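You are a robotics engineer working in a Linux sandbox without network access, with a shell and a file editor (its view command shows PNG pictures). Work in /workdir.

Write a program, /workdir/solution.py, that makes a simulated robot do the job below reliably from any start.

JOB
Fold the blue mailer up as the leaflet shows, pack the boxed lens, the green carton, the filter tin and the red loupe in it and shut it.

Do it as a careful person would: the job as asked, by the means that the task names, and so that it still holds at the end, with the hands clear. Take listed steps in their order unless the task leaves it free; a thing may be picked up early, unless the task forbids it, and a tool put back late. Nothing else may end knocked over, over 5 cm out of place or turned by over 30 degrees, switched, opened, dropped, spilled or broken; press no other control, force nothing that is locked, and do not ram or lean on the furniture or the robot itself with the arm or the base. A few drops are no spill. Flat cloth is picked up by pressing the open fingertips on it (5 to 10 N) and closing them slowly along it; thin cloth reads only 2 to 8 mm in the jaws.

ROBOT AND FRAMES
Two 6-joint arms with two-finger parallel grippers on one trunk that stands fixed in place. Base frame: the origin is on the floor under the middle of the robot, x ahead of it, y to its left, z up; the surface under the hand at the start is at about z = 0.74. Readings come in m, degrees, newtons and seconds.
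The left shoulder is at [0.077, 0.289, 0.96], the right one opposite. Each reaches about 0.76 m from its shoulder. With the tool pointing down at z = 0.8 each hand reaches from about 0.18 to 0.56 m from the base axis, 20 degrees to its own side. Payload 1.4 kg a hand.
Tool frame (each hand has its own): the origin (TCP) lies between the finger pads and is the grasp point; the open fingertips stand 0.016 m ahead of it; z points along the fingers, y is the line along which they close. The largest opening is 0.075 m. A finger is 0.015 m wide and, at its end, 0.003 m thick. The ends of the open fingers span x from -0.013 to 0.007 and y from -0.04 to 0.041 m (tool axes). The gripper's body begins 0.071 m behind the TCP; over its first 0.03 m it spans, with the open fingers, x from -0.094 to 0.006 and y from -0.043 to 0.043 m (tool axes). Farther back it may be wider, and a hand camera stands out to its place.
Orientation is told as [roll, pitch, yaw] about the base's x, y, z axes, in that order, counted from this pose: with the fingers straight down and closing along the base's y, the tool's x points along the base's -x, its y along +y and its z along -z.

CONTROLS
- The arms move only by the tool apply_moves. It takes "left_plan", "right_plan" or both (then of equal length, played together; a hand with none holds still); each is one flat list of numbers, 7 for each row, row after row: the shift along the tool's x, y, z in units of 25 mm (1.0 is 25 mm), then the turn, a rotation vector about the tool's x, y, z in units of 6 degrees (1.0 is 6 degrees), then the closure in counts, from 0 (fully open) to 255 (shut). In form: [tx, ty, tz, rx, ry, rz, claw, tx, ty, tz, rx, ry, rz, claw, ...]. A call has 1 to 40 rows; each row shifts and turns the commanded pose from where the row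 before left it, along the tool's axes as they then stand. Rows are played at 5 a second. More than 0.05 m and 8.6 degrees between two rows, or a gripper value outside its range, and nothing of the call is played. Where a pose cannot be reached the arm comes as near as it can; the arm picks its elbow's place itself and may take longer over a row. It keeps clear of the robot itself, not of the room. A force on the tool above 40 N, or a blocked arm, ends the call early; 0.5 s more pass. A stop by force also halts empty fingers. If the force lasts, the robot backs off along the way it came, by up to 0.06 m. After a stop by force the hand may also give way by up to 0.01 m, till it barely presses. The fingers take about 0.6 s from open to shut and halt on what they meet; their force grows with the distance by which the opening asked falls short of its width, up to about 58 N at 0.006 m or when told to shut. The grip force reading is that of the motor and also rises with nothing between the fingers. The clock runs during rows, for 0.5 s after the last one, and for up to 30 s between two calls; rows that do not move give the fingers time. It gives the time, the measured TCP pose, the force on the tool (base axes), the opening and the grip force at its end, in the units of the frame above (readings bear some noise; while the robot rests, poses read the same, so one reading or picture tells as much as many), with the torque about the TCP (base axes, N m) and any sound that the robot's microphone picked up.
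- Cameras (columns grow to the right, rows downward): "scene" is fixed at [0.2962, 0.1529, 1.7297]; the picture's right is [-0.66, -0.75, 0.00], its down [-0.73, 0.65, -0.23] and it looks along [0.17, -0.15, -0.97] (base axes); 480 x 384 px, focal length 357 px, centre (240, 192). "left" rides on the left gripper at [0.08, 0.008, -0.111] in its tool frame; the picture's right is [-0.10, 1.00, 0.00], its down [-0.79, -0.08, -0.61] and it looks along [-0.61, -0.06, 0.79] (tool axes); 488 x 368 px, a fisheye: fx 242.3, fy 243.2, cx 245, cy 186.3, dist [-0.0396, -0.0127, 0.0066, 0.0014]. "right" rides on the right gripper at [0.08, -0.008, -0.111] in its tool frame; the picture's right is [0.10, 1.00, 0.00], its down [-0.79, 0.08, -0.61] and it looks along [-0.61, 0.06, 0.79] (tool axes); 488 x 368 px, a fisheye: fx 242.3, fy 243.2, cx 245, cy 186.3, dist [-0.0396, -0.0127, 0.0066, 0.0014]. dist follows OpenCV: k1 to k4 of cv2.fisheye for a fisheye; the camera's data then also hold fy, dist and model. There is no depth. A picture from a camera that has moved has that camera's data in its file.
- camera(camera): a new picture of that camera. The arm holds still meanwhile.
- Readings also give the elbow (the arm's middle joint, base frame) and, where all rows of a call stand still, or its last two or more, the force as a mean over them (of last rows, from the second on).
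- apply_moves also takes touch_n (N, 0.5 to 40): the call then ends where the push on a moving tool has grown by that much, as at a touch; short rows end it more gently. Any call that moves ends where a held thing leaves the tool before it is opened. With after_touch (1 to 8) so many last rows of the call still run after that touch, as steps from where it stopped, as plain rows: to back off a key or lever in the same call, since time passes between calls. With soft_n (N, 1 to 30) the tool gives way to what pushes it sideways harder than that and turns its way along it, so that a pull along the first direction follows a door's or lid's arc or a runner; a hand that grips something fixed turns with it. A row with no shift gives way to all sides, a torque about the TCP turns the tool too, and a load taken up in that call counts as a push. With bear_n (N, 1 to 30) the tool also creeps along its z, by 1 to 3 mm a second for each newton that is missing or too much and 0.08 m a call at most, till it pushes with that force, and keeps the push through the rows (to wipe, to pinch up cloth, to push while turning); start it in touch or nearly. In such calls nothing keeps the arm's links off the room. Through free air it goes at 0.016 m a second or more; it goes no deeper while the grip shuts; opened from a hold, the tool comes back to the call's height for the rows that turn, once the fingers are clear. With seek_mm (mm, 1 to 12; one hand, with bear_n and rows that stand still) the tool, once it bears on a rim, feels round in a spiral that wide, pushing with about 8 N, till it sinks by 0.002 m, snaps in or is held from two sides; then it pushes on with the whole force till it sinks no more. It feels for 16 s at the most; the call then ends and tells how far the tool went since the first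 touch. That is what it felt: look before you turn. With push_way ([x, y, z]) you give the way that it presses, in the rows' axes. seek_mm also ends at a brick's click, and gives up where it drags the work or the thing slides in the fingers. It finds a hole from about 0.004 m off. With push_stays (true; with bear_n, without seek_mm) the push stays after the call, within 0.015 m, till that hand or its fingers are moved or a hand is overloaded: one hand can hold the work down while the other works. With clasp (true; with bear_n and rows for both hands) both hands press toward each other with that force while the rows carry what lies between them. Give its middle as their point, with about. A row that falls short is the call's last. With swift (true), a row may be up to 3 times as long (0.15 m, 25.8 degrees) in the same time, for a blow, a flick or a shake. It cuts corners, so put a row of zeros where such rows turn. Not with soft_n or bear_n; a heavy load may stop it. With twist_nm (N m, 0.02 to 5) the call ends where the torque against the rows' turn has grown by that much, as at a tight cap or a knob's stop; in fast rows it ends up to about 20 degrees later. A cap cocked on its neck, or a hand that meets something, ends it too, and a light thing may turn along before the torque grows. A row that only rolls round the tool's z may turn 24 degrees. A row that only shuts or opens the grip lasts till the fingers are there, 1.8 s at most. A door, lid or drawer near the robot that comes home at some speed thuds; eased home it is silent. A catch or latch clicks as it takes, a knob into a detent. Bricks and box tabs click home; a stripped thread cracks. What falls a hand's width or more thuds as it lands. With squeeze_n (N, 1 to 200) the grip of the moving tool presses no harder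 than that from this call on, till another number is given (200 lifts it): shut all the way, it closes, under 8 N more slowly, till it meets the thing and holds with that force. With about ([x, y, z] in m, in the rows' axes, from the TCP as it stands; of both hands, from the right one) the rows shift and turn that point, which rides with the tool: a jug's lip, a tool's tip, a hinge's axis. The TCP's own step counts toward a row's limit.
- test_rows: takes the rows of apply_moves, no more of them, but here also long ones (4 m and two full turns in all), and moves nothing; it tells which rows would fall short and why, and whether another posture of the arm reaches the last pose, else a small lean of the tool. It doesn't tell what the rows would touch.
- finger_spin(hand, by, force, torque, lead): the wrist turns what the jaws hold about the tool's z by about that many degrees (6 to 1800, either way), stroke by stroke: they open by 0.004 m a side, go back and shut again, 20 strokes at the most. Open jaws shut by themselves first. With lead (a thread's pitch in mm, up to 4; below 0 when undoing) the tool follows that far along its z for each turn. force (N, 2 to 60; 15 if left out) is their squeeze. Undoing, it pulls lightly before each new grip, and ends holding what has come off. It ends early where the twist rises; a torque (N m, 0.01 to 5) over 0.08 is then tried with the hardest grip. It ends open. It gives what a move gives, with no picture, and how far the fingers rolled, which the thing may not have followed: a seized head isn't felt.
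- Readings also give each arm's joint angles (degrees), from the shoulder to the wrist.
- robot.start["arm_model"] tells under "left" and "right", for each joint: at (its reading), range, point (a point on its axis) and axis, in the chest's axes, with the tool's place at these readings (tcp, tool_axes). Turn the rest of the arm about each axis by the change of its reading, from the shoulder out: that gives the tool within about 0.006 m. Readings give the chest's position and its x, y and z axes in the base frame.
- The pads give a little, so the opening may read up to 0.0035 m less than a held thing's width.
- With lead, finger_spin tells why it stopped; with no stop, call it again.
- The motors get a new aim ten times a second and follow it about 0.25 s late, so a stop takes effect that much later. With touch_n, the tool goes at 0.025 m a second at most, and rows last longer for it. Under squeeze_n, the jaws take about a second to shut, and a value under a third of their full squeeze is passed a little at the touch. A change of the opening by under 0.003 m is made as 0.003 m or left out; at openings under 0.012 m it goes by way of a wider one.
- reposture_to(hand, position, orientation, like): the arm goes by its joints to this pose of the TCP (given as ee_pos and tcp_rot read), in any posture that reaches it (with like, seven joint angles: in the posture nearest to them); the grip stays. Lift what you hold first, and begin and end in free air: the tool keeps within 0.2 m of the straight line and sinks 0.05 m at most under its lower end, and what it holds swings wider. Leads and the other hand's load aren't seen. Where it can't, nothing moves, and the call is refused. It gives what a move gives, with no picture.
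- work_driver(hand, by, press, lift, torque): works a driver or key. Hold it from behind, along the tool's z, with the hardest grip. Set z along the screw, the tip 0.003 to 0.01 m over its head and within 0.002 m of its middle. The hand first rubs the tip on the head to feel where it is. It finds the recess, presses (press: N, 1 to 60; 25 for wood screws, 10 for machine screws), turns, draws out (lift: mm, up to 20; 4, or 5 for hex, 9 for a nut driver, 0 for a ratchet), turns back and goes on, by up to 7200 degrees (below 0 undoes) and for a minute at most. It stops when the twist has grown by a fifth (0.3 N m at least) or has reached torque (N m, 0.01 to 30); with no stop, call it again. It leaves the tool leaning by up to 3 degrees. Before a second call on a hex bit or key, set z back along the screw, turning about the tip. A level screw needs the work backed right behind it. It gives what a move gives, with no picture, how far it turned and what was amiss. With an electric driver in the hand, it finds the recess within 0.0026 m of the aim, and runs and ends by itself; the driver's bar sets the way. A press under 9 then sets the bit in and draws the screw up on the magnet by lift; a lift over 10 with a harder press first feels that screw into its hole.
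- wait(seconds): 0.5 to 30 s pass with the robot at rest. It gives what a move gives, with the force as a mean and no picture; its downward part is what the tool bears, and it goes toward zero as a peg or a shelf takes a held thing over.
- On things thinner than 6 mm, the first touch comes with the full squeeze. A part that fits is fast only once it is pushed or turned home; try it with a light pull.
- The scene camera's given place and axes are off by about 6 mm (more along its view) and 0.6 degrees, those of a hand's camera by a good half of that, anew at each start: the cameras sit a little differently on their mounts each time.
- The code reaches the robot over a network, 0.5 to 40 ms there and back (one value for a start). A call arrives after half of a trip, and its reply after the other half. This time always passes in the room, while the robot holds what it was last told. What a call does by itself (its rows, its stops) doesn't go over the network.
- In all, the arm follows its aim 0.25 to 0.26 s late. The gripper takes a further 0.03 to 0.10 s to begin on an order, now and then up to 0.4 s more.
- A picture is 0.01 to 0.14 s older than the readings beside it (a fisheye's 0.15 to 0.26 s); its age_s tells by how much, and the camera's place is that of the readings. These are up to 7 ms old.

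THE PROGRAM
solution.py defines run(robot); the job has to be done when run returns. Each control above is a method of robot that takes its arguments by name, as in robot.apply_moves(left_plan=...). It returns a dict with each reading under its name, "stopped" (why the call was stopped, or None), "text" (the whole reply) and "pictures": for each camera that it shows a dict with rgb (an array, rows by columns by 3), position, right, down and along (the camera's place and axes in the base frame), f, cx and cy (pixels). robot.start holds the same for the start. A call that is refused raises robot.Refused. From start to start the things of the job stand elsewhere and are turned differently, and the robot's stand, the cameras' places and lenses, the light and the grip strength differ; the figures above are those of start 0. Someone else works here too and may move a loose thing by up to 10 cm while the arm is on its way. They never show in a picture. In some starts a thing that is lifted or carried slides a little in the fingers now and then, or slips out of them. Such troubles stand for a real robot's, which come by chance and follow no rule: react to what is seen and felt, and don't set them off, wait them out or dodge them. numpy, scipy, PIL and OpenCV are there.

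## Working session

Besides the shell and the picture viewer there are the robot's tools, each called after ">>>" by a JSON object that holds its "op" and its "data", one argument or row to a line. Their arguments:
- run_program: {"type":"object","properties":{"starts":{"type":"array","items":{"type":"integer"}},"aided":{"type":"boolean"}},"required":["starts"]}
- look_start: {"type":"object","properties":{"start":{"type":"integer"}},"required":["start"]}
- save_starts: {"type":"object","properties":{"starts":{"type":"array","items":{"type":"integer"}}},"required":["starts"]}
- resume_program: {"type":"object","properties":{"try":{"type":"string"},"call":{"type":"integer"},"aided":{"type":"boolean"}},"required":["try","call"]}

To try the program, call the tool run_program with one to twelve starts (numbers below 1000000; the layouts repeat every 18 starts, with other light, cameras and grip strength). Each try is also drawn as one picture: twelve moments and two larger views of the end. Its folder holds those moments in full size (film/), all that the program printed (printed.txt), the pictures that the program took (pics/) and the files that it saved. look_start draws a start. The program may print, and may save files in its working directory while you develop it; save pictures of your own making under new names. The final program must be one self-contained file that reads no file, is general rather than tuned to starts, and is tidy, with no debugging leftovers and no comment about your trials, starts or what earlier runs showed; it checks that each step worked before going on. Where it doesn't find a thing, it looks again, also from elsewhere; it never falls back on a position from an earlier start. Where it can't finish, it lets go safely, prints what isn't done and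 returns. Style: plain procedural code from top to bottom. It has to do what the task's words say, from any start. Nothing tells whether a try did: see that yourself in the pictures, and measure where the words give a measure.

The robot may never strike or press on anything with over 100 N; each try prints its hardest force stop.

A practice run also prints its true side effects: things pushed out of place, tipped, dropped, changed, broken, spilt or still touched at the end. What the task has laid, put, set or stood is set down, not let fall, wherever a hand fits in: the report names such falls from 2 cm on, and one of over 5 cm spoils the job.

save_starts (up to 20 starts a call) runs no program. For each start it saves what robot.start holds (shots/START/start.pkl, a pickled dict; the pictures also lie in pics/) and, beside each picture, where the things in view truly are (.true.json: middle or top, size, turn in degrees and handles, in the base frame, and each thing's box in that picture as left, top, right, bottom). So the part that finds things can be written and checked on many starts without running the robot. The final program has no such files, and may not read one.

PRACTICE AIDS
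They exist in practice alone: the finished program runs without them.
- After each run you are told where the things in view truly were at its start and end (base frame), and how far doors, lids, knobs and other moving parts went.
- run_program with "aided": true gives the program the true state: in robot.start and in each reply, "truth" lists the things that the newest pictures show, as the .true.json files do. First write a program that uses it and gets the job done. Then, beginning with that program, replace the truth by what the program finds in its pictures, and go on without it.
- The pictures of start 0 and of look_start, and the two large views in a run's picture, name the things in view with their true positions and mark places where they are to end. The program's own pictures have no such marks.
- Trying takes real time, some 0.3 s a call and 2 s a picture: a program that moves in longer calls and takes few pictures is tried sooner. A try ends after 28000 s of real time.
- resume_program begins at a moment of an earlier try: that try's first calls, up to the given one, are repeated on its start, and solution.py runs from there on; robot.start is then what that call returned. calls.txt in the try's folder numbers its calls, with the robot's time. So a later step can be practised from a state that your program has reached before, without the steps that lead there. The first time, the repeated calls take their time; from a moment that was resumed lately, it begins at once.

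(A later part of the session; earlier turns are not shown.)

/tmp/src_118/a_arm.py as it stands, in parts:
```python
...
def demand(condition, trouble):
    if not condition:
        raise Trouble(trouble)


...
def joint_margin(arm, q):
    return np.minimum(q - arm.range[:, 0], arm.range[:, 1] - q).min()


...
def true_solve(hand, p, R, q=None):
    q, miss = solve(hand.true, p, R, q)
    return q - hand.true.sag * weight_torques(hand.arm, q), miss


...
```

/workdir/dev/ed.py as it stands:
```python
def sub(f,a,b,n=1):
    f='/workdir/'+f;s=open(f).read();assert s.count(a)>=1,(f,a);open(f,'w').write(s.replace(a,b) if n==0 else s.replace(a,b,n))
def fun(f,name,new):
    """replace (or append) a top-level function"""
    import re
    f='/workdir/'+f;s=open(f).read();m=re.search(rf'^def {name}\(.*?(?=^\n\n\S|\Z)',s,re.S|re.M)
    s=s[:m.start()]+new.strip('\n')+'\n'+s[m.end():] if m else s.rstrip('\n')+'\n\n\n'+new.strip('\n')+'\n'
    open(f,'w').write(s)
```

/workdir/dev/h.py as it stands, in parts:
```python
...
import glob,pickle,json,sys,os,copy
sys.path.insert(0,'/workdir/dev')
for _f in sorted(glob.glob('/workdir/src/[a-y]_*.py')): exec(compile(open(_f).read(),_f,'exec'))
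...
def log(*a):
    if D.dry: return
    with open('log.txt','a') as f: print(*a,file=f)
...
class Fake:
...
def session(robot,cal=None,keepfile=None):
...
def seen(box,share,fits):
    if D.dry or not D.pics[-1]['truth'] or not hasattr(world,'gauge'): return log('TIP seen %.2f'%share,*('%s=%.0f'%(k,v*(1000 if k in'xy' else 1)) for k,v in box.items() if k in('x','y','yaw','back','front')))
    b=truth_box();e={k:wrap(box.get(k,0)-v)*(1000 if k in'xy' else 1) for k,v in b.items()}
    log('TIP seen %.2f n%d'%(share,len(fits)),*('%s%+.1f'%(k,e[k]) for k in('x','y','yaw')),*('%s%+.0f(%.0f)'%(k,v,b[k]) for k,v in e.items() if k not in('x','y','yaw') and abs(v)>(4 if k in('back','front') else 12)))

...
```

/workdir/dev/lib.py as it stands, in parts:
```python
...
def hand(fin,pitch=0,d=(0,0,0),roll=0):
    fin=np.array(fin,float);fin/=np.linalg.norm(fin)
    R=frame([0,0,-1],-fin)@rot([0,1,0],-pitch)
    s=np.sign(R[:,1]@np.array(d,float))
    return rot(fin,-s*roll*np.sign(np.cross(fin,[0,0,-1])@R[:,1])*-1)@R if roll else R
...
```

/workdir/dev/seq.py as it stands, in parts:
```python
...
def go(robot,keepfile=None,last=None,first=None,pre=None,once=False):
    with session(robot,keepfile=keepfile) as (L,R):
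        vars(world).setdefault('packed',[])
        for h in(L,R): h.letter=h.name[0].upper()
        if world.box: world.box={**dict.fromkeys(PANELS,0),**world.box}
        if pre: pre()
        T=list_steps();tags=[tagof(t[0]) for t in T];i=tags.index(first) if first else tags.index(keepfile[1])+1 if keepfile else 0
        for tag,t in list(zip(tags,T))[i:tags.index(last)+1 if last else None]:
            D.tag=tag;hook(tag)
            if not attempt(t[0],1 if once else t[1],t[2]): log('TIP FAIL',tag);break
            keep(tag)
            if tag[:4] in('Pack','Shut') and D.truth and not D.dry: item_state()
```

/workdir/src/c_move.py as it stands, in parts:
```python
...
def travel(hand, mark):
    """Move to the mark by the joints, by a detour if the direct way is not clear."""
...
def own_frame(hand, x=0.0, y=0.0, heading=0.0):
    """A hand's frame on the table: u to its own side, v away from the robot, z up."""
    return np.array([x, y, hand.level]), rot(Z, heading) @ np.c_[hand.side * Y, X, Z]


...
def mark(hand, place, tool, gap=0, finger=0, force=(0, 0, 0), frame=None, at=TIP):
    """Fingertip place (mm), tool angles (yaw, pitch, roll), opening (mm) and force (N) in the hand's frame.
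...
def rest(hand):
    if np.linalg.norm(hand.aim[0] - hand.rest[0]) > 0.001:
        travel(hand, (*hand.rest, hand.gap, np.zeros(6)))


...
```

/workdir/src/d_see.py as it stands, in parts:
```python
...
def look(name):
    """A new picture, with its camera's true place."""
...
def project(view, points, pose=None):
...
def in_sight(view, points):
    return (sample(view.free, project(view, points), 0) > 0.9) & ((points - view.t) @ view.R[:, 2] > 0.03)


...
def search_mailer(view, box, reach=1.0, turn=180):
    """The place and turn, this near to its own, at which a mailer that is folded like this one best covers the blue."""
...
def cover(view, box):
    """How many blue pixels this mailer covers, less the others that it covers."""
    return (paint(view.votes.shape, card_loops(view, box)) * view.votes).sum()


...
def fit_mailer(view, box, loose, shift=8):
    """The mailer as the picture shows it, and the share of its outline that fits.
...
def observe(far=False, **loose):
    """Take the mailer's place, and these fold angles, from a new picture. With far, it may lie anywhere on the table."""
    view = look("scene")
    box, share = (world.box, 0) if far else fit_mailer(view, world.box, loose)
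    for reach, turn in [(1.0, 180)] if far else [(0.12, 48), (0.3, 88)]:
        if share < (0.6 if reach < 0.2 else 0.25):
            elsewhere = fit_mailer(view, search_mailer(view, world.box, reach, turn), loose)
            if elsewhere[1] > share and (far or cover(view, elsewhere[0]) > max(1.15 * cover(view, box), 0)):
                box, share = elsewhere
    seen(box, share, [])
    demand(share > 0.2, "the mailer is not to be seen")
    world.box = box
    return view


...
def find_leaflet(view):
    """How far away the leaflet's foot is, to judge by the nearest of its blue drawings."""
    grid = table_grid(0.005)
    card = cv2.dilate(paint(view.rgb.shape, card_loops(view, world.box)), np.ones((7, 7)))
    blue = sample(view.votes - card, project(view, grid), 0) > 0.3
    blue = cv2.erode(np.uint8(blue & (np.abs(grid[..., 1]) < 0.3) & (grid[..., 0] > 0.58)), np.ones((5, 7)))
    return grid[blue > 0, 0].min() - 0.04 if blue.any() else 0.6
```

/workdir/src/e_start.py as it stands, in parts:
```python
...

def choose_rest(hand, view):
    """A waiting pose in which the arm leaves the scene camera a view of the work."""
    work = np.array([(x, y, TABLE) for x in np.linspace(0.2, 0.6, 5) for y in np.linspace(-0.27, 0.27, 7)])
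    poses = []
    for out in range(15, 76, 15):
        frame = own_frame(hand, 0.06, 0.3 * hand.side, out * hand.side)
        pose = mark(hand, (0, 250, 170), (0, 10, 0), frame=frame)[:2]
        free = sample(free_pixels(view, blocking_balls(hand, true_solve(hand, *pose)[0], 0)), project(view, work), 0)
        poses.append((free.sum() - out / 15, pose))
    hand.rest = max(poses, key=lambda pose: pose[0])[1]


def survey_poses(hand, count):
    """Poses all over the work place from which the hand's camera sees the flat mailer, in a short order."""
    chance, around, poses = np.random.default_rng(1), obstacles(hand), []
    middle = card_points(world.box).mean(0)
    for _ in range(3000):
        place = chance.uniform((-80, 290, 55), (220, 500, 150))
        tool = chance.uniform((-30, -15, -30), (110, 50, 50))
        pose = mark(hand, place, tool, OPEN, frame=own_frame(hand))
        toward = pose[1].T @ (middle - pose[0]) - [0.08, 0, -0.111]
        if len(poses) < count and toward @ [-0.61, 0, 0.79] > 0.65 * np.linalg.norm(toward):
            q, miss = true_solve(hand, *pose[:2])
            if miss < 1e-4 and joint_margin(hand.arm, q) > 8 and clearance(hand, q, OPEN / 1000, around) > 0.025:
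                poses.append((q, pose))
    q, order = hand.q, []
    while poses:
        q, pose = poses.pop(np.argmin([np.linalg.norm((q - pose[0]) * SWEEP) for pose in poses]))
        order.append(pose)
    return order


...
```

```bash
cd /workdir; cat > /tmp/p.py <<'E'
import sys;sys.path.insert(0,'/workdir/dev')
from ed import *
f='src/d_see.py'
fun(f,'observe','''def high_mark(hand):
    """A pose from which the hand's camera overlooks the work place."""
    return mark(hand, (110, 310, 300), (-15, 0, 25), hand.gap * 1000, frame=own_frame(hand))


def overview(camera):
    """A picture of the work place from the scene camera, or from the left hand held high."""
    if camera == "scene":
        return look(camera)
    left, right = world.hands.values()
    rest(right)
    travel(left, high_mark(left))
    view = look(camera)
    rest(left)
    return view


def locate_mailer(view, far, loose):
    """Fit the mailer where it last lay; if it fits badly there, or with far, search for it."""
    box, share = (world.box, 0) if far else fit_mailer(view, world.box, loose)
    for reach, turn in [(1.0, 180)] if far else [(0.12, 48), (0.3, 88)]:
        if share < (0.6 if reach < 0.2 else 0.25):
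            elsewhere = fit_mailer(view, search_mailer(view, world.box, reach, turn), loose)
            if elsewhere[1] > share and (far or cover(view, elsewhere[0]) > max(1.15 * cover(view, box), 0)):
                box, share = elsewhere
    seen(box, share, [])
    return box, share


def observe(far=False, **loose):
    """Take the mailer's place, and these fold angles, from a new picture. With far, it may lie anywhere on the table."""
    sightings = []
    for camera in world.cameras:
        if all(share < 0.5 for _, share, _ in sightings):
            view = overview(camera)
            sightings.append((*locate_mailer(view, far, loose), view))
    box, share, view = max(sightings, key=lambda sighting: sighting[1])
    demand(share > 0.2, "the mailer is not to be seen")
    world.box = box
    return view
''')
f='src/e_start.py'
sub(f,'''def choose_rest(hand, view):
    """A waiting pose in which the arm leaves the scene camera a view of the work."""
    work = np.array([(x, y, TABLE) for x in np.linspace(0.2, 0.6, 5) for y in np.linspace(-0.27, 0.27, 7)])
''','''WORK = np.array([(x, y, TABLE) for x in np.linspace(0.2, 0.6, 5) for y in np.linspace(-0.27, 0.27, 7)])


def choose_rest(hand, view):
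    """A waiting pose in which the arm leaves the scene camera a view of the work."""
''')
sub(f,'project(view, work), 0)','project(view, WORK), 0)')
sub(f,'''    q, order = hand.q, []
''','''    poses.append((true_solve(hand, *high_mark(hand)[:2])[0], high_mark(hand)))
    q, order = hand.q, []
''')
sub(f,'''    view = look("scene")
    world.box, share = fit_mailer(view, search_mailer(view, dict.fromkeys([*PANELS, "x", "y", "yaw"], 0)), {})
    world.far = find_leaflet(view)
''','''    view = look("scene")
    world.cameras = ["scene", "left"] if in_sight(view, WORK).mean() > 0.8 and not world.troubled else ["left", "scene"]
    log('TIP cameras', world.cameras, in_sight(view, WORK).mean().round(2), view.t.round(2))
    first = overview("left") if world.troubled else view
    world.box = fit_mailer(first, search_mailer(first, dict.fromkeys([*PANELS, "x", "y", "yaw"], 0)), {})[0]
    world.far = find_leaflet(view)
''')
E
python3 /tmp/p.py; grep -n "def seen" -A12 dev/h.py | cut -c1-250; grep -n "def session" -A32 dev/h.py | cut -c1-250; grep -n "def keep" -A6 dev/h.py | cut -c1-250
```

```text
185:def seen(box,share,fits):
186-    if D.dry or not D.pics[-1]['truth'] or not hasattr(world,'gauge'): return log('TIP seen %.2f'%share,*('%s=%.0f'%(k,v*(1000 if k in'xy' else 1)) for k,v in box.items() if k in('x','y','yaw','back','front')))
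187-    b=truth_box();e={k:wrap(box.get(k,0)-v)*(1000 if k in'xy' else 1) for k,v in b.items()}
188-    log('TIP seen %.2f n%d'%(share,len(fits)),*('%s%+.1f'%(k,e[k]) for k in('x','y','yaw')),*('%s%+.0f(%.0f)'%(k,v,b[k]) for k,v in e.items() if k not in('x','y','yaw') and abs(v)>(4 if k in('back','front') else 12)))
189-
190-def found(name,score,place,how=''):
191-    e=''
192-    if not D.dry and name in D.truth and hasattr(world,'gauge'):
193-        t=to_mine(*D.truth[name]['centre'][:2],D.truth[name]['yaw']);e='err %.0f %.0f %.0f'%((place[0]-t[0])*1e3,(place[1]-t[1])*1e3,0 if ITEMS[name].shapes[0].round else wrap(place[2]-t[2],180))
194-    log('TIP found',how,name,'%.2f'%score,np.round(place,3),e)
124:def session(robot,cal=None,keepfile=None):
125-    try: yield begin(robot,cal,keepfile)
126-    except Exception as e:
127-        import traceback
128-        tb=' < '.join(f'{f.name}:{f.lineno}' for f in traceback.extract_tb(e.__traceback__)[:1:-1])
129-        msg=f'TIP FAIL {type(e).__name__} {e} | {tb} | '+' '.join(l for l in world.reply.get('text','').split('\n') if 'reach' in l or 'short' in l)[:400]
130-        msg+=' '.join(f" {h.name[0]}:{np.round(fingertip(h))} F{world.reply[h.name+'_force']} q{np.round(h.q)}" for h in world.hands.values()) if world.box else ''
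131-        log(msg,'' if D.dry else state());D.dry and print(msg)
132-    finally: finish()
133-def step(tag,f,*a,**k):
134-    D.tag=tag;f(*a);assume(**k);snap();true_box();keep(tag)
135-
136-def true_items():
137-    for n in ITEMS:
138-        if n in D.truth: world.items[n]=(*D.truth[n]['centre'][:2],D.truth[n]['yaw'])
139-def item_state():
140-    o,A=box_frame(world.hands[1])
141-    log('TIP items',*[f"{n.split()[1]}{np.round(A.T@(np.array(D.truth[n]['centre'])-o)*1000).astype(int)} {wrap(D.truth[n]['yaw']-world.box['yaw'],180):.0f} t{D.truth[n]['tilt']}" for n in ITEMS if n in D.truth])
142-
143-def overlay(view,box,pose=None,k=2):
144-    o=cv2.resize(np.uint8(view.rgb),None,fx=k,fy=k,interpolation=cv2.INTER_CUBIC)
145-    for rim in card_rims(box,view.t): cv2.polylines(o,[np.int32((project(view,rim,pose)+.5)*k*16-8)],True,(255,255,0),1,cv2.LINE_AA,4)
146-    return o
147-def mont(ims,n=4,W=1440,path='/tmp/v.png'):
148-    w=W//n;h=int(w*ims[0].shape[0]/ims[0].shape[1]);ims=[cv2.resize(i,(w,h),interpolation=cv2.INTER_AREA) for i in ims];ims+=[ims[0]*0]*(-len(ims)%n)
149-    cv2.imwrite(path,np.vstack([np.hstack(ims[i:i+n]) for i in range(0,len(ims),n)])[...,::-1])
150-PIV={'front':(0,-59),'back':(0,59),'lid':(0,117.3),'tuck':(0,232),'fear':(90,-88.3),'bear':(90,88.3),'outer':(93,0),'top':(151.5,0),'inner':(158,0),'wing':(82,173)}
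151-def true_state(T,fresh=None):
152-    """pose and angles in the true base frame"""
153-    m=T['blue mailer'];ang={n:T[w]['now'] for n,w in _m.TRUE.items() if w in T};P=panel_poses(dict(x=0,y=0,yaw=0,**ang));A=[[0,0]];B=[m['centre'][:2]]
154-    for n,w in _m.TRUE.items():
155-        if w in T and (fresh is None or w in fresh) and (n in('front','back','outerL','outerR') or abs(ang.get(PANELS[n].parent,0))+abs(ang.get(PANELS[PANELS[n].parent].parent,0))+abs(ang.get('back',0))*(n in('tuck','wingL','wingR'))<1):
156-            p=PIV[n.rstrip('LR')];A.append((P[n][0]@[p[0]*(-1 if n[-1]=='L' else 1)/1e3,p[1]/1e3,0]+P[n][1])[:2]);B.append(T[w]['pivot'][:2])
42:def keep(name):
43-    if D.dry: return
44-    log('TIP == keep',name,'call',D.n,state())
45-    pickle.dump(dict(w={k:v for k,v in vars(world).items() if k not in('robot','reply')},n=D.n,truth=D.truth),open(f'keep_{name}.pkl','wb'))
46-def old_cal(hand,B):
47-    hand.true=SimpleNamespace(at=B['at']-B['off'],range=B['rng'],points=B['pt'],axes=B['ax'],tcp=B['tcp'],R=B['R'],sag=B['sag'],mount_turn=B['mR'],mount_shift=B['mt']);hand.level=TABLE;take_over(hand)
48-def begin(robot,cal=None,keepfile=None):
```

```bash
cd /workdir; sed -i "s/vars(world).setdefault('packed',\[\])/vars(world).setdefault('packed',[]);vars(world).setdefault('cameras',['scene','left'])/" dev/seq.py; cat > solution.py <<'E'
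exec(open('/workdir/dev/seq.py').read())
def run(robot): go(robot)
if __name__=='__main__':
    robot=Fake(1)
    with session(robot) as (L,R):
        world.troubled=0;v=look('scene')
        for h in(L,R):
            choose_rest(h,v);rest(h);q,m=true_solve(h,*high_mark(h)[:2]);print(m,joint_margin(h.arm,q),in_sight(v,WORK).mean())
        world.box=dict.fromkeys([*PANELS,'x','y','yaw'],0);world.box.update(x=.4,yaw=-90,back=90);overview('left');print('ok')
E
cd /tmp; python3 /workdir/solution.py; rm -rf /tmp/src_124; cp -r /workdir/src /tmp/src_124
```

```text
1.4098926577622434e-05 15.157742277711478 0.9428571428571428
1.4142753216399042e-05 15.12053883837784 0.9428571428571428
ok
```

>>> {"op": "run_program", "data": {
  "starts": [55,1907,57,58,59,60,61,62,63,64,66,68],
  "aided": true
}}

```text
start 55: the program ran to its end; ended at 1270 s after 606 calls; force stops 1, the hardest at 54 N; side effects: none; picture: runs/126_start55/film.png
truly, at the start (base frame, m): blue mailer middle [0.426, 0.044, 0.741], turned 145.0 degrees; boxed lens middle [0.304, 0.465, 0.753], turned 174.0 degrees; blue mailer inside top [0.424, 0.041, 0.743], turned 145.0 degrees; green carton middle [0.387, 0.293, 0.751], turned -65.0 degrees; filter tin middle [0.238, -0.251, 0.75], turned 77.0 degrees; red loupe middle [0.368, -0.317, 0.754], turned 46.0 degrees; blue mailer right front ear middle [0.382, 0.182, 0.741], turned to -0.0 degrees (shut 90.0, open 0.0); blue mailer right outer wall middle [0.326, 0.115, 0.741], turned to -0.0 degrees (shut 90.0, open 0.0); blue mailer right wall top middle [0.3, 0.134, 0.741], turned to 0.0 degrees (shut 90.0, open 0.0); blue mailer right inner wall middle [0.274, 0.152, 0.741], turned to 0.0 degrees (shut 90.0,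 open 0.0); blue mailer front wall middle [0.477, 0.115, 0.741], turned to 0.0 degrees (shut 90.0, open 0.0); blue mailer lid middle [0.325, -0.098, 0.741], turned to -0.0 degrees (shut 90.0, open 0.0); blue mailer right back ear middle [0.281, 0.041, 0.741], turned to 0.0 degrees (shut 90.0, open 0.0); blue mailer tuck flap middle [0.277, -0.165, 0.741], turned to -0.0 degrees (shut 90.0, open 0.0); blue mailer right lid wing middle [0.24, -0.039, 0.741], turned to 0.0 degrees (shut 90.0, open 0.0); blue mailer back wall middle [0.375, -0.028, 0.741], turned to -0.0 degrees (shut 90.0, open 0.0)
truly, at the end (base frame, m): blue mailer middle [0.366, 0.027, 0.741], turned -83.0 degrees; boxed lens middle [0.304, 0.465, 0.753], turned 174.0 degrees; blue mailer inside top [0.37, 0.028, 0.743], turned -83.0 degrees; green carton middle [0.468, 0.39, 0.751], turned 28.0 degrees; filter tin middle [0.382, -0.41, 0.75], turned -45.0 degrees; red loupe middle [0.498, -0.409, 0.754], turned 96.0 degrees; blue mailer left inner wall middle [0.342, 0.213, 0.742], turned to -0.0 degrees (shut 90.0, open 0.0); blue mailer left wall top middle [0.346, 0.181, 0.742], turned to 0.0 degrees (shut 90.0, open 0.0); blue mailer left lid wing middle [0.456, 0.143, 0.849], turned to 1.4 degrees (shut 90.0, open 0.0); blue mailer left outer wall middle [0.35, 0.149, 0.742], turned to 0.3 degrees (shut 90.0, open 0.0); blue mailer left back ear middle [0.421, 0.152, 0.767], turned to -0.1 degrees (shut 90.0, open 0.0); blue mailer left front ear middle [0.275, 0.128, 0.767], turned to -35.7 degrees (shut 90.0, open 0.0); blue mailer right wall top middle [0.382, -0.1, 0.791], turned to 43.9 degrees (shut 90.0, open 0.0); blue mailer right inner wall middle [0.379, -0.073, 0.804], turned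 to 64.6 degrees (shut 90.0, open 0.0); blue mailer right outer wall middle [0.38, -0.083, 0.765], turned to 52.2 degrees (shut 90.0, open 0.0); blue mailer right front ear middle [0.341, -0.065, 0.772], turned to 92.1 degrees (shut 90.0, open 0.0)
truly, parts that move: blue mailer right front ear turns from 90 (shut) to 0 (open) degrees: -0 at the start, -74.1 to 170.8 on the way, 92.1 at the end; blue mailer right outer wall turns from 90 (shut) to 0 (open) degrees: -0 at the start, -0 to 93.4 on the way, 52.2 at the end; blue mailer right wall top turns from 90 (shut) to 0 (open) degrees: 0 at the start, -0.3 to 81.6 on the way, 43.9 at the end; blue mailer right inner wall turns from 90 (shut) to 0 (open) degrees: 0 at the start, -0.2 to 111.3 on the way, 64.6 at the end; blue mailer front wall turns from 90 (shut) to 0 (open) degrees: 0 at the start, 0 to 161 on the way, 83.4 at the end; blue mailer lid turns from 90 (shut) to 0 (open) degrees: -0 at the start, -1.8 to 17.8 on the way, 4.2 at the end; blue mailer right back ear turns from 90 (shut) to 0 (open) degrees: 0 at the start, -0.3 to 172 on the way, 82.9 at the end; blue mailer tuck flap turns from 90 (shut) to 0 (open) degrees: -0 at the start, -0 to 172 on the way, 86.3 at the end
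Trying to lock the right side: the right arm was stopped: stopped in row 2 (right hand): the force on the tool passed its limit at 54 N (the readings are from after the stop); the commanded pose is now the measured one.
Trying to lock the right side: the fingers have not caught the card.
Trying to lock the right side: the inner wall does not go down.

start 1907: the program ran to its end; ended at 2261 s after 916 calls; force stops 0; side effects: none; picture: runs/126_start1907/film.png
truly, at the start (base frame, m): blue mailer middle [0.51, -0.112, 0.741], turned 158.0 degrees; boxed lens middle [0.552, 0.288, 0.753], turned -171.0 degrees; blue mailer inside top [0.509, -0.116, 0.743], turned 158.0 degrees; green carton middle [0.597, 0.107, 0.751], turned -99.0 degrees; filter tin middle [0.416, -0.485, 0.75], turned -173.0 degrees; red loupe middle [0.64, -0.488, 0.754], turned -113.0 degrees; blue mailer tuck flap middle [0.412, -0.35, 0.741], turned to -0.0 degrees (shut 90.0, open 0.0); blue mailer right lid wing middle [0.348, -0.235, 0.741], turned to 0.0 degrees (shut 90.0, open 0.0); blue mailer lid middle [0.444, -0.273, 0.741], turned to -0.0 degrees (shut 90.0, open 0.0)
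truly, at the end (base frame, m): green carton middle [0.447, -0.024, 0.754], turned 178.0 degrees; blue mailer left wall top middle [0.423, 0.091, 0.8], turned to 89.9 degrees (shut 90.0, open 0.0); blue mailer left inner wall middle [0.423, 0.087, 0.771], turned to 89.4 degrees (shut 90.0, open 0.0); blue mailer front wall middle [0.362, 0.001, 0.77], turned to 89.4 degrees (shut 90.0, open 0.0); blue mailer lid middle [0.422, 0.001, 0.797], turned to 91.1 degrees (shut 90.0, open 0.0)
truly, parts that move: blue mailer tuck flap turns from 90 (shut) to 0 (open) degrees: -0 at the start, -0.1 to 172 on the way, 96.2 at the end; blue mailer right lid wing turns from 90 (shut) to 0 (open) degrees: 0 at the start, -1.2 to 172 on the way, 102.9 at the end; blue mailer lid turns from 90 (shut) to 0 (open) degrees: -0 at the start, -0.5 to 91.5 on the way, 91.1 at the end; blue mailer right front ear turns from 90 (shut) to 0 (open) degrees: -0 at the start, -45.6 to 171.1 on the way, 89.5 at the end; blue mailer right inner wall turns from 90 (shut) to 0 (open) degrees: -0 at the start, -0 to 98.8 on the way, 89.1 at the end; blue mailer left lid wing turns from 90 (shut) to 0 (open) degrees: 0 at the start, -2.1 to 172 on the way, 103.4 at the end; blue mailer right wall top turns from 90 (shut) to 0 (open) degrees: -0 at the start, -0 to 99.1 on the way, 90.2 at the end; blue mailer right outer wall turns from 90 (shut) to 0 (open) degrees: -0 at the start, -0.1 to 90.7 on the way, 89.5 at the end
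Trying to pack the filter tin: the fingers have not caught the filter tin squarely.
Trying to shut the lid: the lid has sprung up.
Trying to shut the lid: the lid has sprung up.
Trying to shut the lid: the lid has sprung up.
Trying to shut the lid: the lid has sprung up.
Trying to shut the lid: the lid has sprung up.
Trying to shut the lid: the lid has sprung up.

start 57: the program ran to its end; ended at 2220 s after 877 calls; force stops 0; side effects: none; picture: runs/126_start57/film.png
truly, at the start (base frame, m): blue mailer middle [0.401, 0.036, 0.741], turned -69.0 degrees; boxed lens middle [0.477, 0.282, 0.753], turned -70.0 degrees; blue mailer inside top [0.405, 0.037, 0.743], turned -69.0 degrees; green carton middle [0.352, 0.294, 0.751], turned 22.0 degrees; filter tin middle [0.354, -0.229, 0.75], turned 145.0 degrees; red loupe middle [0.66, -0.083, 0.754], turned -6.0 degrees; blue mailer right front ear middle [0.361, -0.104, 0.741], turned to -0.0 degrees (shut 90.0, open 0.0); blue mailer front wall middle [0.319, 0.005, 0.741], turned to 0.0 degrees (shut 90.0, open 0.0); blue mailer right outer wall middle [0.444, -0.079, 0.741], turned to -0.0 degrees (shut 90.0, open 0.0); blue mailer right wall top middle [0.456, -0.109, 0.741], turned to 0.0 degrees (shut 90.0, open 0.0); blue mailer left front ear middle [0.279, 0.113, 0.741], turned to -0.0 degrees (shut 90.0, open 0.0); blue mailer right inner wall middle [0.467, -0.139, 0.741], turned to 0.0 degrees (shut 90.0, open 0.0); blue mailer left outer wall middle [0.357, 0.15, 0.741], turned to -0.0 degrees (shut 90.0, open 0.0); blue mailer left inner wall middle [0.335, 0.21, 0.741], turned to 0.0 degrees (shut 90.0, open 0.0); blue mailer right back ear middle [0.523, -0.042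, 0.741], turned to 0.0 degrees (shut 90.0, open 0.0); blue mailer back wall middle [0.483, 0.067, 0.741], turned to -0.0 degrees (shut 90.0, open 0.0)
truly, at the end (base frame, m): green carton middle [0.434, -0.023, 0.754], turned -179.0 degrees; blue mailer left wall top middle [0.404, 0.095, 0.8], turned to 90.1 degrees (shut 90.0, open 0.0); blue mailer right wall top middle [0.408, -0.086, 0.8], turned to 90.0 degrees (shut 90.0, open 0.0); blue mailer left outer wall middle [0.404, 0.098, 0.771], turned to 89.5 degrees (shut 90.0, open 0.0); blue mailer right outer wall middle [0.408, -0.089, 0.771], turned to 89.5 degrees (shut 90.0, open 0.0); blue mailer left inner wall middle [0.404, 0.091, 0.771], turned to 89.2 degrees (shut 90.0, open 0.0); blue mailer right inner wall middle [0.408, -0.082, 0.771], turned to 89.3 degrees (shut 90.0, open 0.0); blue mailer left lid wing middle [0.404, 0.082, 0.777], turned to 103.2 degrees (shut 90.0, open 0.0); blue mailer right lid wing middle [0.407, -0.073, 0.777], turned to 101.5 degrees (shut 90.0, open 0.0); blue mailer front wall middle [0.347, 0.003, 0.77], turned to 89.5 degrees (shut 90.0, open 0.0); blue mailer tuck flap middle [0.352, 0.003, 0.771], turned to 94.3 degrees (shut 90.0, open 0.0); blue mailer lid middle [0.406, 0.004, 0.798], turned to 90.6 degrees (shut 90.0, open 0.0); blue mailer back wall middle [0.464, 0.006, 0.771], turned to 91.0 degrees (shut 90.0, open 0.0)
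truly, parts that move: blue mailer right front ear turns from 90 (shut) to 0 (open) degrees: -0 at the start, -61.9 to 169.8 on the way, 89.5 at the end; blue mailer front wall turns from 90 (shut) to 0 (open) degrees: 0 at the start, 0 to 157.4 on the way, 89.5 at the end; blue mailer right outer wall turns from 90 (shut) to 0 (open) degrees: -0 at the start, -0 to 91.3 on the way, 89.5 at the end; blue mailer right wall top turns from 90 (shut) to 0 (open) degrees: 0 at the start, -0.1 to 98 on the way, 90 at the end; blue mailer left front ear turns from 90 (shut) to 0 (open) degrees: -0 at the start, -61.9 to 170.8 on the way, 89.5 at the end; blue mailer right inner wall turns from 90 (shut) to 0 (open) degrees: 0 at the start, 0 to 104.8 on the way, 89.3 at the end; blue mailer left outer wall turns from 90 (shut) to 0 (open) degrees: -0 at the start, -0.1 to 90.7 on the way, 89.5 at the end; blue mailer left inner wall turns from 90 (shut) to 0 (open) degrees: 0 at the start, -0.2 to 99.6 on the way, 89.2 at the end
Trying to clear the boxed lens away: the boxed lens is no longer where it was.
Trying to pack the filter tin: the right arm was stopped: stopped in row 1 (right hand): the held thing left the tool; the commanded pose is now the measured one.
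Trying to pack the filter tin: the right arm was stopped: stopped in row 9 (right hand): the held thing left the tool; the commanded pose is now the measured one.
Trying to shut the lid: the lid has sprung up.
Trying to shut the lid: the lid has sprung up.
Trying to shut the lid: the lid has sprung up.
Trying to shut the lid: the lid has sprung up.

start 58: the program ran to its end; ended at 1634 s after 735 calls; force stops 0; side effects: none; picture: runs/126_start58/film.png
truly, at the start (base frame, m): blue mailer middle [0.368, 0.029, 0.741], turned -2.0 degrees; boxed lens middle [0.557, 0.261, 0.753], turned -4.0 degrees; blue mailer inside top [0.368, 0.033, 0.743], turned -2.0 degrees; green carton middle [0.381, 0.359, 0.751], turned -169.0 degrees; filter tin middle [0.271, -0.317, 0.75], turned -48.0 degrees; red loupe middle [0.526, -0.381, 0.754], turned -46.0 degrees; blue mailer left back ear middle [0.255, 0.12, 0.741], turned to 0.0 degrees (shut 90.0, open 0.0); blue mailer back wall middle [0.371, 0.117, 0.741], turned to -0.0 degrees (shut 90.0, open 0.0); blue mailer left outer wall middle [0.245, 0.034, 0.741], turned to -0.0 degrees (shut 90.0, open 0.0); blue mailer left lid wing middle [0.271, 0.209, 0.741], turned to 0.0 degrees (shut 90.0, open 0.0); blue mailer lid middle [0.374, 0.204, 0.741], turned to -0.0 degrees (shut 90.0, open 0.0); blue mailer left wall top middle [0.213, 0.035, 0.741], turned to -0.0 degrees (shut 90.0, open 0.0); blue mailer front wall middle [0.364, -0.058, 0.741], turned to 0.0 degrees (shut 90.0, open 0.0); blue mailer left front ear middle [0.248, -0.053, 0.741], turned to -0.0 degrees (shut 90.0, open 0.0); blue mailer left inner wall middle [0.181, 0.036, 0.741], turned to -0.0 degrees (shut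 90.0, open 0.0); blue mailer right back ear middle [0.487, 0.111, 0.741], turned to 0.0 degrees (shut 90.0, open 0.0)
truly, at the end (base frame, m): green carton middle [0.436, -0.014, 0.754], turned 3.0 degrees; filter tin middle [0.379, 0.034, 0.753], turned 100.0 degrees; red loupe middle [0.386, -0.023, 0.757], turned 60.0 degrees; blue mailer left wall top middle [0.402, 0.101, 0.799], turned to 91.6 degrees (shut 90.0, open 0.0); blue mailer right wall top middle [0.416, -0.079, 0.8], turned to 89.8 degrees (shut 90.0, open 0.0); blue mailer left outer wall middle [0.402, 0.104, 0.771], turned to 89.5 degrees (shut 90.0, open 0.0); blue mailer right outer wall middle [0.416, -0.082, 0.771], turned to 89.5 degrees (shut 90.0, open 0.0); blue mailer left inner wall middle [0.402, 0.097, 0.771], turned to 87.7 degrees (shut 90.0, open 0.0); blue mailer right inner wall middle [0.415, -0.075, 0.771], turned to 89.5 degrees (shut 90.0, open 0.0); blue mailer left lid wing middle [0.403, 0.088, 0.777], turned to 103.3 degrees (shut 90.0, open 0.0); blue mailer right lid wing middle [0.415, -0.066, 0.777], turned to 102.8 degrees (shut 90.0, open 0.0); blue mailer front wall middle [0.35, 0.007, 0.77], turned to 89.4 degrees (shut 90.0, open 0.0); blue mailer tuck flap middle [0.354, 0.007, 0.77], turned to 91.0 degrees (shut 90.0, open 0.0); blue mailer lid middle [0.409, 0.011, 0.797], turned to 90.9 degrees (shut 90.0, open 0.0); blue mailer back wall middle [0.467, 0.016, 0.771], turned to 91.1 degrees (shut 90.0, open 0.0)
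truly, parts that move: blue mailer left back ear turns from 90 (shut) to 0 (open) degrees: 0 at the start, -0.1 to 172 on the way, 89.5 at the end; blue mailer back wall turns from 90 (shut) to 0 (open) degrees: -0 at the start, -0 to 132.9 on the way, 91.1 at the end; blue mailer left outer wall turns from 90 (shut) to 0 (open) degrees: -0 at the start, -0 to 90.6 on the way, 89.5 at the end; blue mailer left lid wing turns from 90 (shut) to 0 (open) degrees: 0 at the start, -0.6 to 172 on the way, 103.3 at the end; blue mailer lid turns from 90 (shut) to 0 (open) degrees: -0 at the start, -0.5 to 91.2 on the way, 90.9 at the end; blue mailer left wall top turns from 90 (shut) to 0 (open) degrees: -0 at the start, -0.2 to 98.9 on the way, 91.6 at the end; blue mailer front wall turns from 90 (shut) to 0 (open) degrees: 0 at the start, 0 to 160.3 on the way, 89.4 at the end; blue mailer left front ear turns from 90 (shut) to 0 (open) degrees: -0 at the start, -71.1 to 170.1 on the way, 89.5 at the end
Trying to clear the filter tin away: the filter tin is no longer where it was.
Trying to shut the lid: the lid has sprung up.

start 59: the program ran to its end; ended at 1768 s after 755 calls; force stops 0; side effects: none; picture: runs/126_start59/film.png
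truly, at the start (base frame, m): blue mailer middle [0.414, 0.017, 0.741], turned -122.0 degrees; boxed lens middle [0.407, 0.265, 0.753], turned -54.0 degrees; blue mailer inside top [0.417, 0.015, 0.743], turned -122.0 degrees; green carton middle [0.369, 0.436, 0.751], turned -39.0 degrees; filter tin middle [0.473, -0.269, 0.75], turned -14.0 degrees; red loupe middle [0.615, -0.27, 0.754], turned 93.0 degrees; blue mailer front wall middle [0.339, 0.064, 0.741], turned to 0.0 degrees (shut 90.0, open 0.0); blue mailer right front ear middle [0.279, -0.035, 0.741], turned to -0.0 degrees (shut 90.0, open 0.0); blue mailer left front ear middle [0.401, 0.162, 0.741], turned to -0.0 degrees (shut 90.0, open 0.0); blue mailer right wall top middle [0.332, -0.114, 0.741], turned to 0.0 degrees (shut 90.0, open 0.0); blue mailer right outer wall middle [0.349, -0.087, 0.741], turned to -0.0 degrees (shut 90.0, open 0.0); blue mailer right inner wall middle [0.315, -0.141, 0.741], turned to 0.0 degrees (shut 90.0, open 0.0); blue mailer left outer wall middle [0.478, 0.121, 0.741], turned to -0.0 degrees (shut 90.0, open 0.0); blue mailer right back ear middle [0.426, -0.127, 0.741], turned to 0.0 degrees (shut 90.0, open 0.0); blue mailer left wall top middle [0.495, 0.149, 0.741], turned to 0.0 degrees (shut 90.0, open 0.0); blue mailer left inner wall middle [0.512, 0.176, 0.741], turned to 0.0 degrees (shut 90.0, open 0.0)
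truly, at the end (base frame, m): green carton middle [0.442, -0.01, 0.754], turned 1.0 degrees; filter tin middle [0.388, 0.043, 0.753], turned 104.0 degrees; blue mailer right wall top middle [0.414, -0.076, 0.8], turned to 87.3 degrees (shut 90.0, open 0.0); blue mailer right outer wall middle [0.415, -0.079, 0.771], turned to 89.5 degrees (shut 90.0, open 0.0); blue mailer right inner wall middle [0.414, -0.072, 0.771], turned to 91.9 degrees (shut 90.0, open 0.0); blue mailer right lid wing middle [0.414, -0.063, 0.776], turned to 103.1 degrees (shut 90.0, open 0.0); blue mailer front wall middle [0.353, 0.013, 0.77], turned to 89.4 degrees (shut 90.0, open 0.0); blue mailer tuck flap middle [0.36, 0.013, 0.769], turned to 96.2 degrees (shut 90.0, open 0.0); blue mailer lid middle [0.413, 0.014, 0.797], turned to 91.2 degrees (shut 90.0, open 0.0)
truly, parts that move: blue mailer front wall turns from 90 (shut) to 0 (open) degrees: 0 at the start, -0.1 to 162 on the way, 89.4 at the end; blue mailer right front ear turns from 90 (shut) to 0 (open) degrees: -0 at the start, -78.9 to 169.9 on the way, 89.5 at the end; blue mailer left front ear turns from 90 (shut) to 0 (open) degrees: -0 at the start, -78.9 to 170 on the way, 89.5 at the end; blue mailer right wall top turns from 90 (shut) to 0 (open) degrees: 0 at the start, -0.1 to 98.9 on the way, 87.3 at the end; blue mailer right outer wall turns from 90 (shut) to 0 (open) degrees: -0 at the start, -0.6 to 90.6 on the way, 89.5 at the end; blue mailer right inner wall turns from 90 (shut) to 0 (open) degrees: 0 at the start, -0.1 to 109 on the way, 91.9 at the end; blue mailer left outer wall turns from 90 (shut) to 0 (open) degrees: -0 at the start, -0 to 90.6 on the way, 89.5 at the end; blue mailer right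 back ear turns from 90 (shut) to 0 (open) degrees: 0 at the start, 0 to 170.4 on the way, 89.5 at the end

start 60: the program ran to its end; ended at 1595 s after 731 calls; force stops 0; side effects: none; picture: runs/126_start60/film.png
truly, at the start (base frame, m): blue mailer middle [0.503, -0.042, 0.741], turned 75.0 degrees; boxed lens middle [0.471, 0.365, 0.753], turned 113.0 degrees; blue mailer inside top [0.499, -0.041, 0.743], turned 75.0 degrees; green carton middle [0.317, 0.204, 0.751], turned -113.0 degrees; filter tin middle [0.487, -0.36, 0.75], turned -159.0 degrees; red loupe middle [0.326, -0.361, 0.754], turned -73.0 degrees; blue mailer left back ear middle [0.389, -0.131, 0.741], turned to 0.0 degrees (shut 90.0, open 0.0); blue mailer left lid wing middle [0.307, -0.096, 0.741], turned to 0.0 degrees (shut 90.0, open 0.0); blue mailer left inner wall middle [0.455, -0.222, 0.741], turned to 0.0 degrees (shut 90.0, open 0.0); blue mailer left wall top middle [0.463, -0.191, 0.741], turned to 0.0 degrees (shut 90.0, open 0.0); blue mailer right lid wing middle [0.36, 0.103, 0.741], turned to 0.0 degrees (shut 90.0, open 0.0); blue mailer left outer wall middle [0.471, -0.16, 0.741], turned to -0.0 degrees (shut 90.0, open 0.0); blue mailer tuck flap middle [0.255, 0.025, 0.741], turned to -0.0 degrees (shut 90.0, open 0.0); blue mailer lid middle [0.334, 0.003, 0.741], turned to -0.0 degrees (shut 90.0, open 0.0); blue mailer right back ear middle [0.449, 0.093, 0.741], turned to 0.0 degrees (shut 90.0, open 0.0); blue mailer back wall middle [0.418, -0.019, 0.741], turned to -0.0 degrees (shut 90.0, open 0.0)
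truly, at the end (base frame, m): blue mailer middle [0.412, 0.004, 0.741], turned -90.0 degrees; green carton middle [0.436, -0.02, 0.754], turned 2.0 degrees; filter tin middle [0.389, 0.034, 0.753], turned -78.0 degrees; red loupe middle [0.385, -0.026, 0.765], turned 16.0 degrees; blue mailer left wall top middle [0.411, 0.094, 0.8], turned to 86.0 degrees (shut 90.0, open 0.0); blue mailer left outer wall middle [0.411, 0.098, 0.771], turned to 89.5 degrees (shut 90.0, open 0.0); blue mailer left inner wall middle [0.411, 0.09, 0.771], turned to 93.2 degrees (shut 90.0, open 0.0); blue mailer left lid wing middle [0.411, 0.082, 0.776], turned to 99.9 degrees (shut 90.0, open 0.0); blue mailer right wall top middle [0.412, -0.086, 0.8], turned to 90.3 degrees (shut 90.0, open 0.0); blue mailer right front ear middle [0.379, -0.086, 0.769], turned to 89.5 degrees (shut 90.0, open 0.0); blue mailer right outer wall middle [0.412, -0.09, 0.771], turned to 89.5 degrees (shut 90.0, open 0.0); blue mailer right inner wall middle [0.412, -0.082, 0.771], turned to 89.0 degrees (shut 90.0, open 0.0); blue mailer right lid wing middle [0.412, -0.073, 0.776], turned to 103.2 degrees (shut 90.0, open 0.0); blue mailer lid middle [0.412, 0.004, 0.797], turned to 91.2 degrees (shut 90.0, open 0.0); blue mailer front wall middle [0.352, 0.004, 0.77], turned to 89.4 degrees (shut 90.0, open 0.0); blue mailer tuck flap middle [0.359, 0.004, 0.769], turned to 95.8 degrees (shut 90.0, open 0.0)
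truly, parts that move: blue mailer left back ear turns from 90 (shut) to 0 (open) degrees: 0 at the start, 0 to 172 on the way, 89.5 at the end; blue mailer left lid wing turns from 90 (shut) to 0 (open) degrees: 0 at the start, -1.5 to 172 on the way, 99.9 at the end; blue mailer left inner wall turns from 90 (shut) to 0 (open) degrees: 0 at the start, 0 to 111.2 on the way, 93.2 at the end; blue mailer left wall top turns from 90 (shut) to 0 (open) degrees: 0 at the start, -0.1 to 99.2 on the way, 86 at the end; blue mailer right lid wing turns from 90 (shut) to 0 (open) degrees: 0 at the start, -0.2 to 172 on the way, 103.2 at the end; blue mailer left outer wall turns from 90 (shut) to 0 (open) degrees: -0 at the start, -0 to 90.7 on the way, 89.5 at the end; blue mailer tuck flap turns from 90 (shut) to 0 (open) degrees: -0 at the start, -0.1 to 172 on the way, 95.8 at the end; blue mailer lid turns from 90 (shut) to 0 (open) degrees: -0 at the start, -1.2 to 91.3 on the way, 91.2 at the end
Trying to pack the green carton: the left arm was stopped: stopped in row 14 (left hand): the held thing left the tool; the commanded pose is now the measured one.

start 61: the program ran to its end; ended at 1620 s after 731 calls; force stops 0; side effects: none; picture: runs/126_start61/film.png
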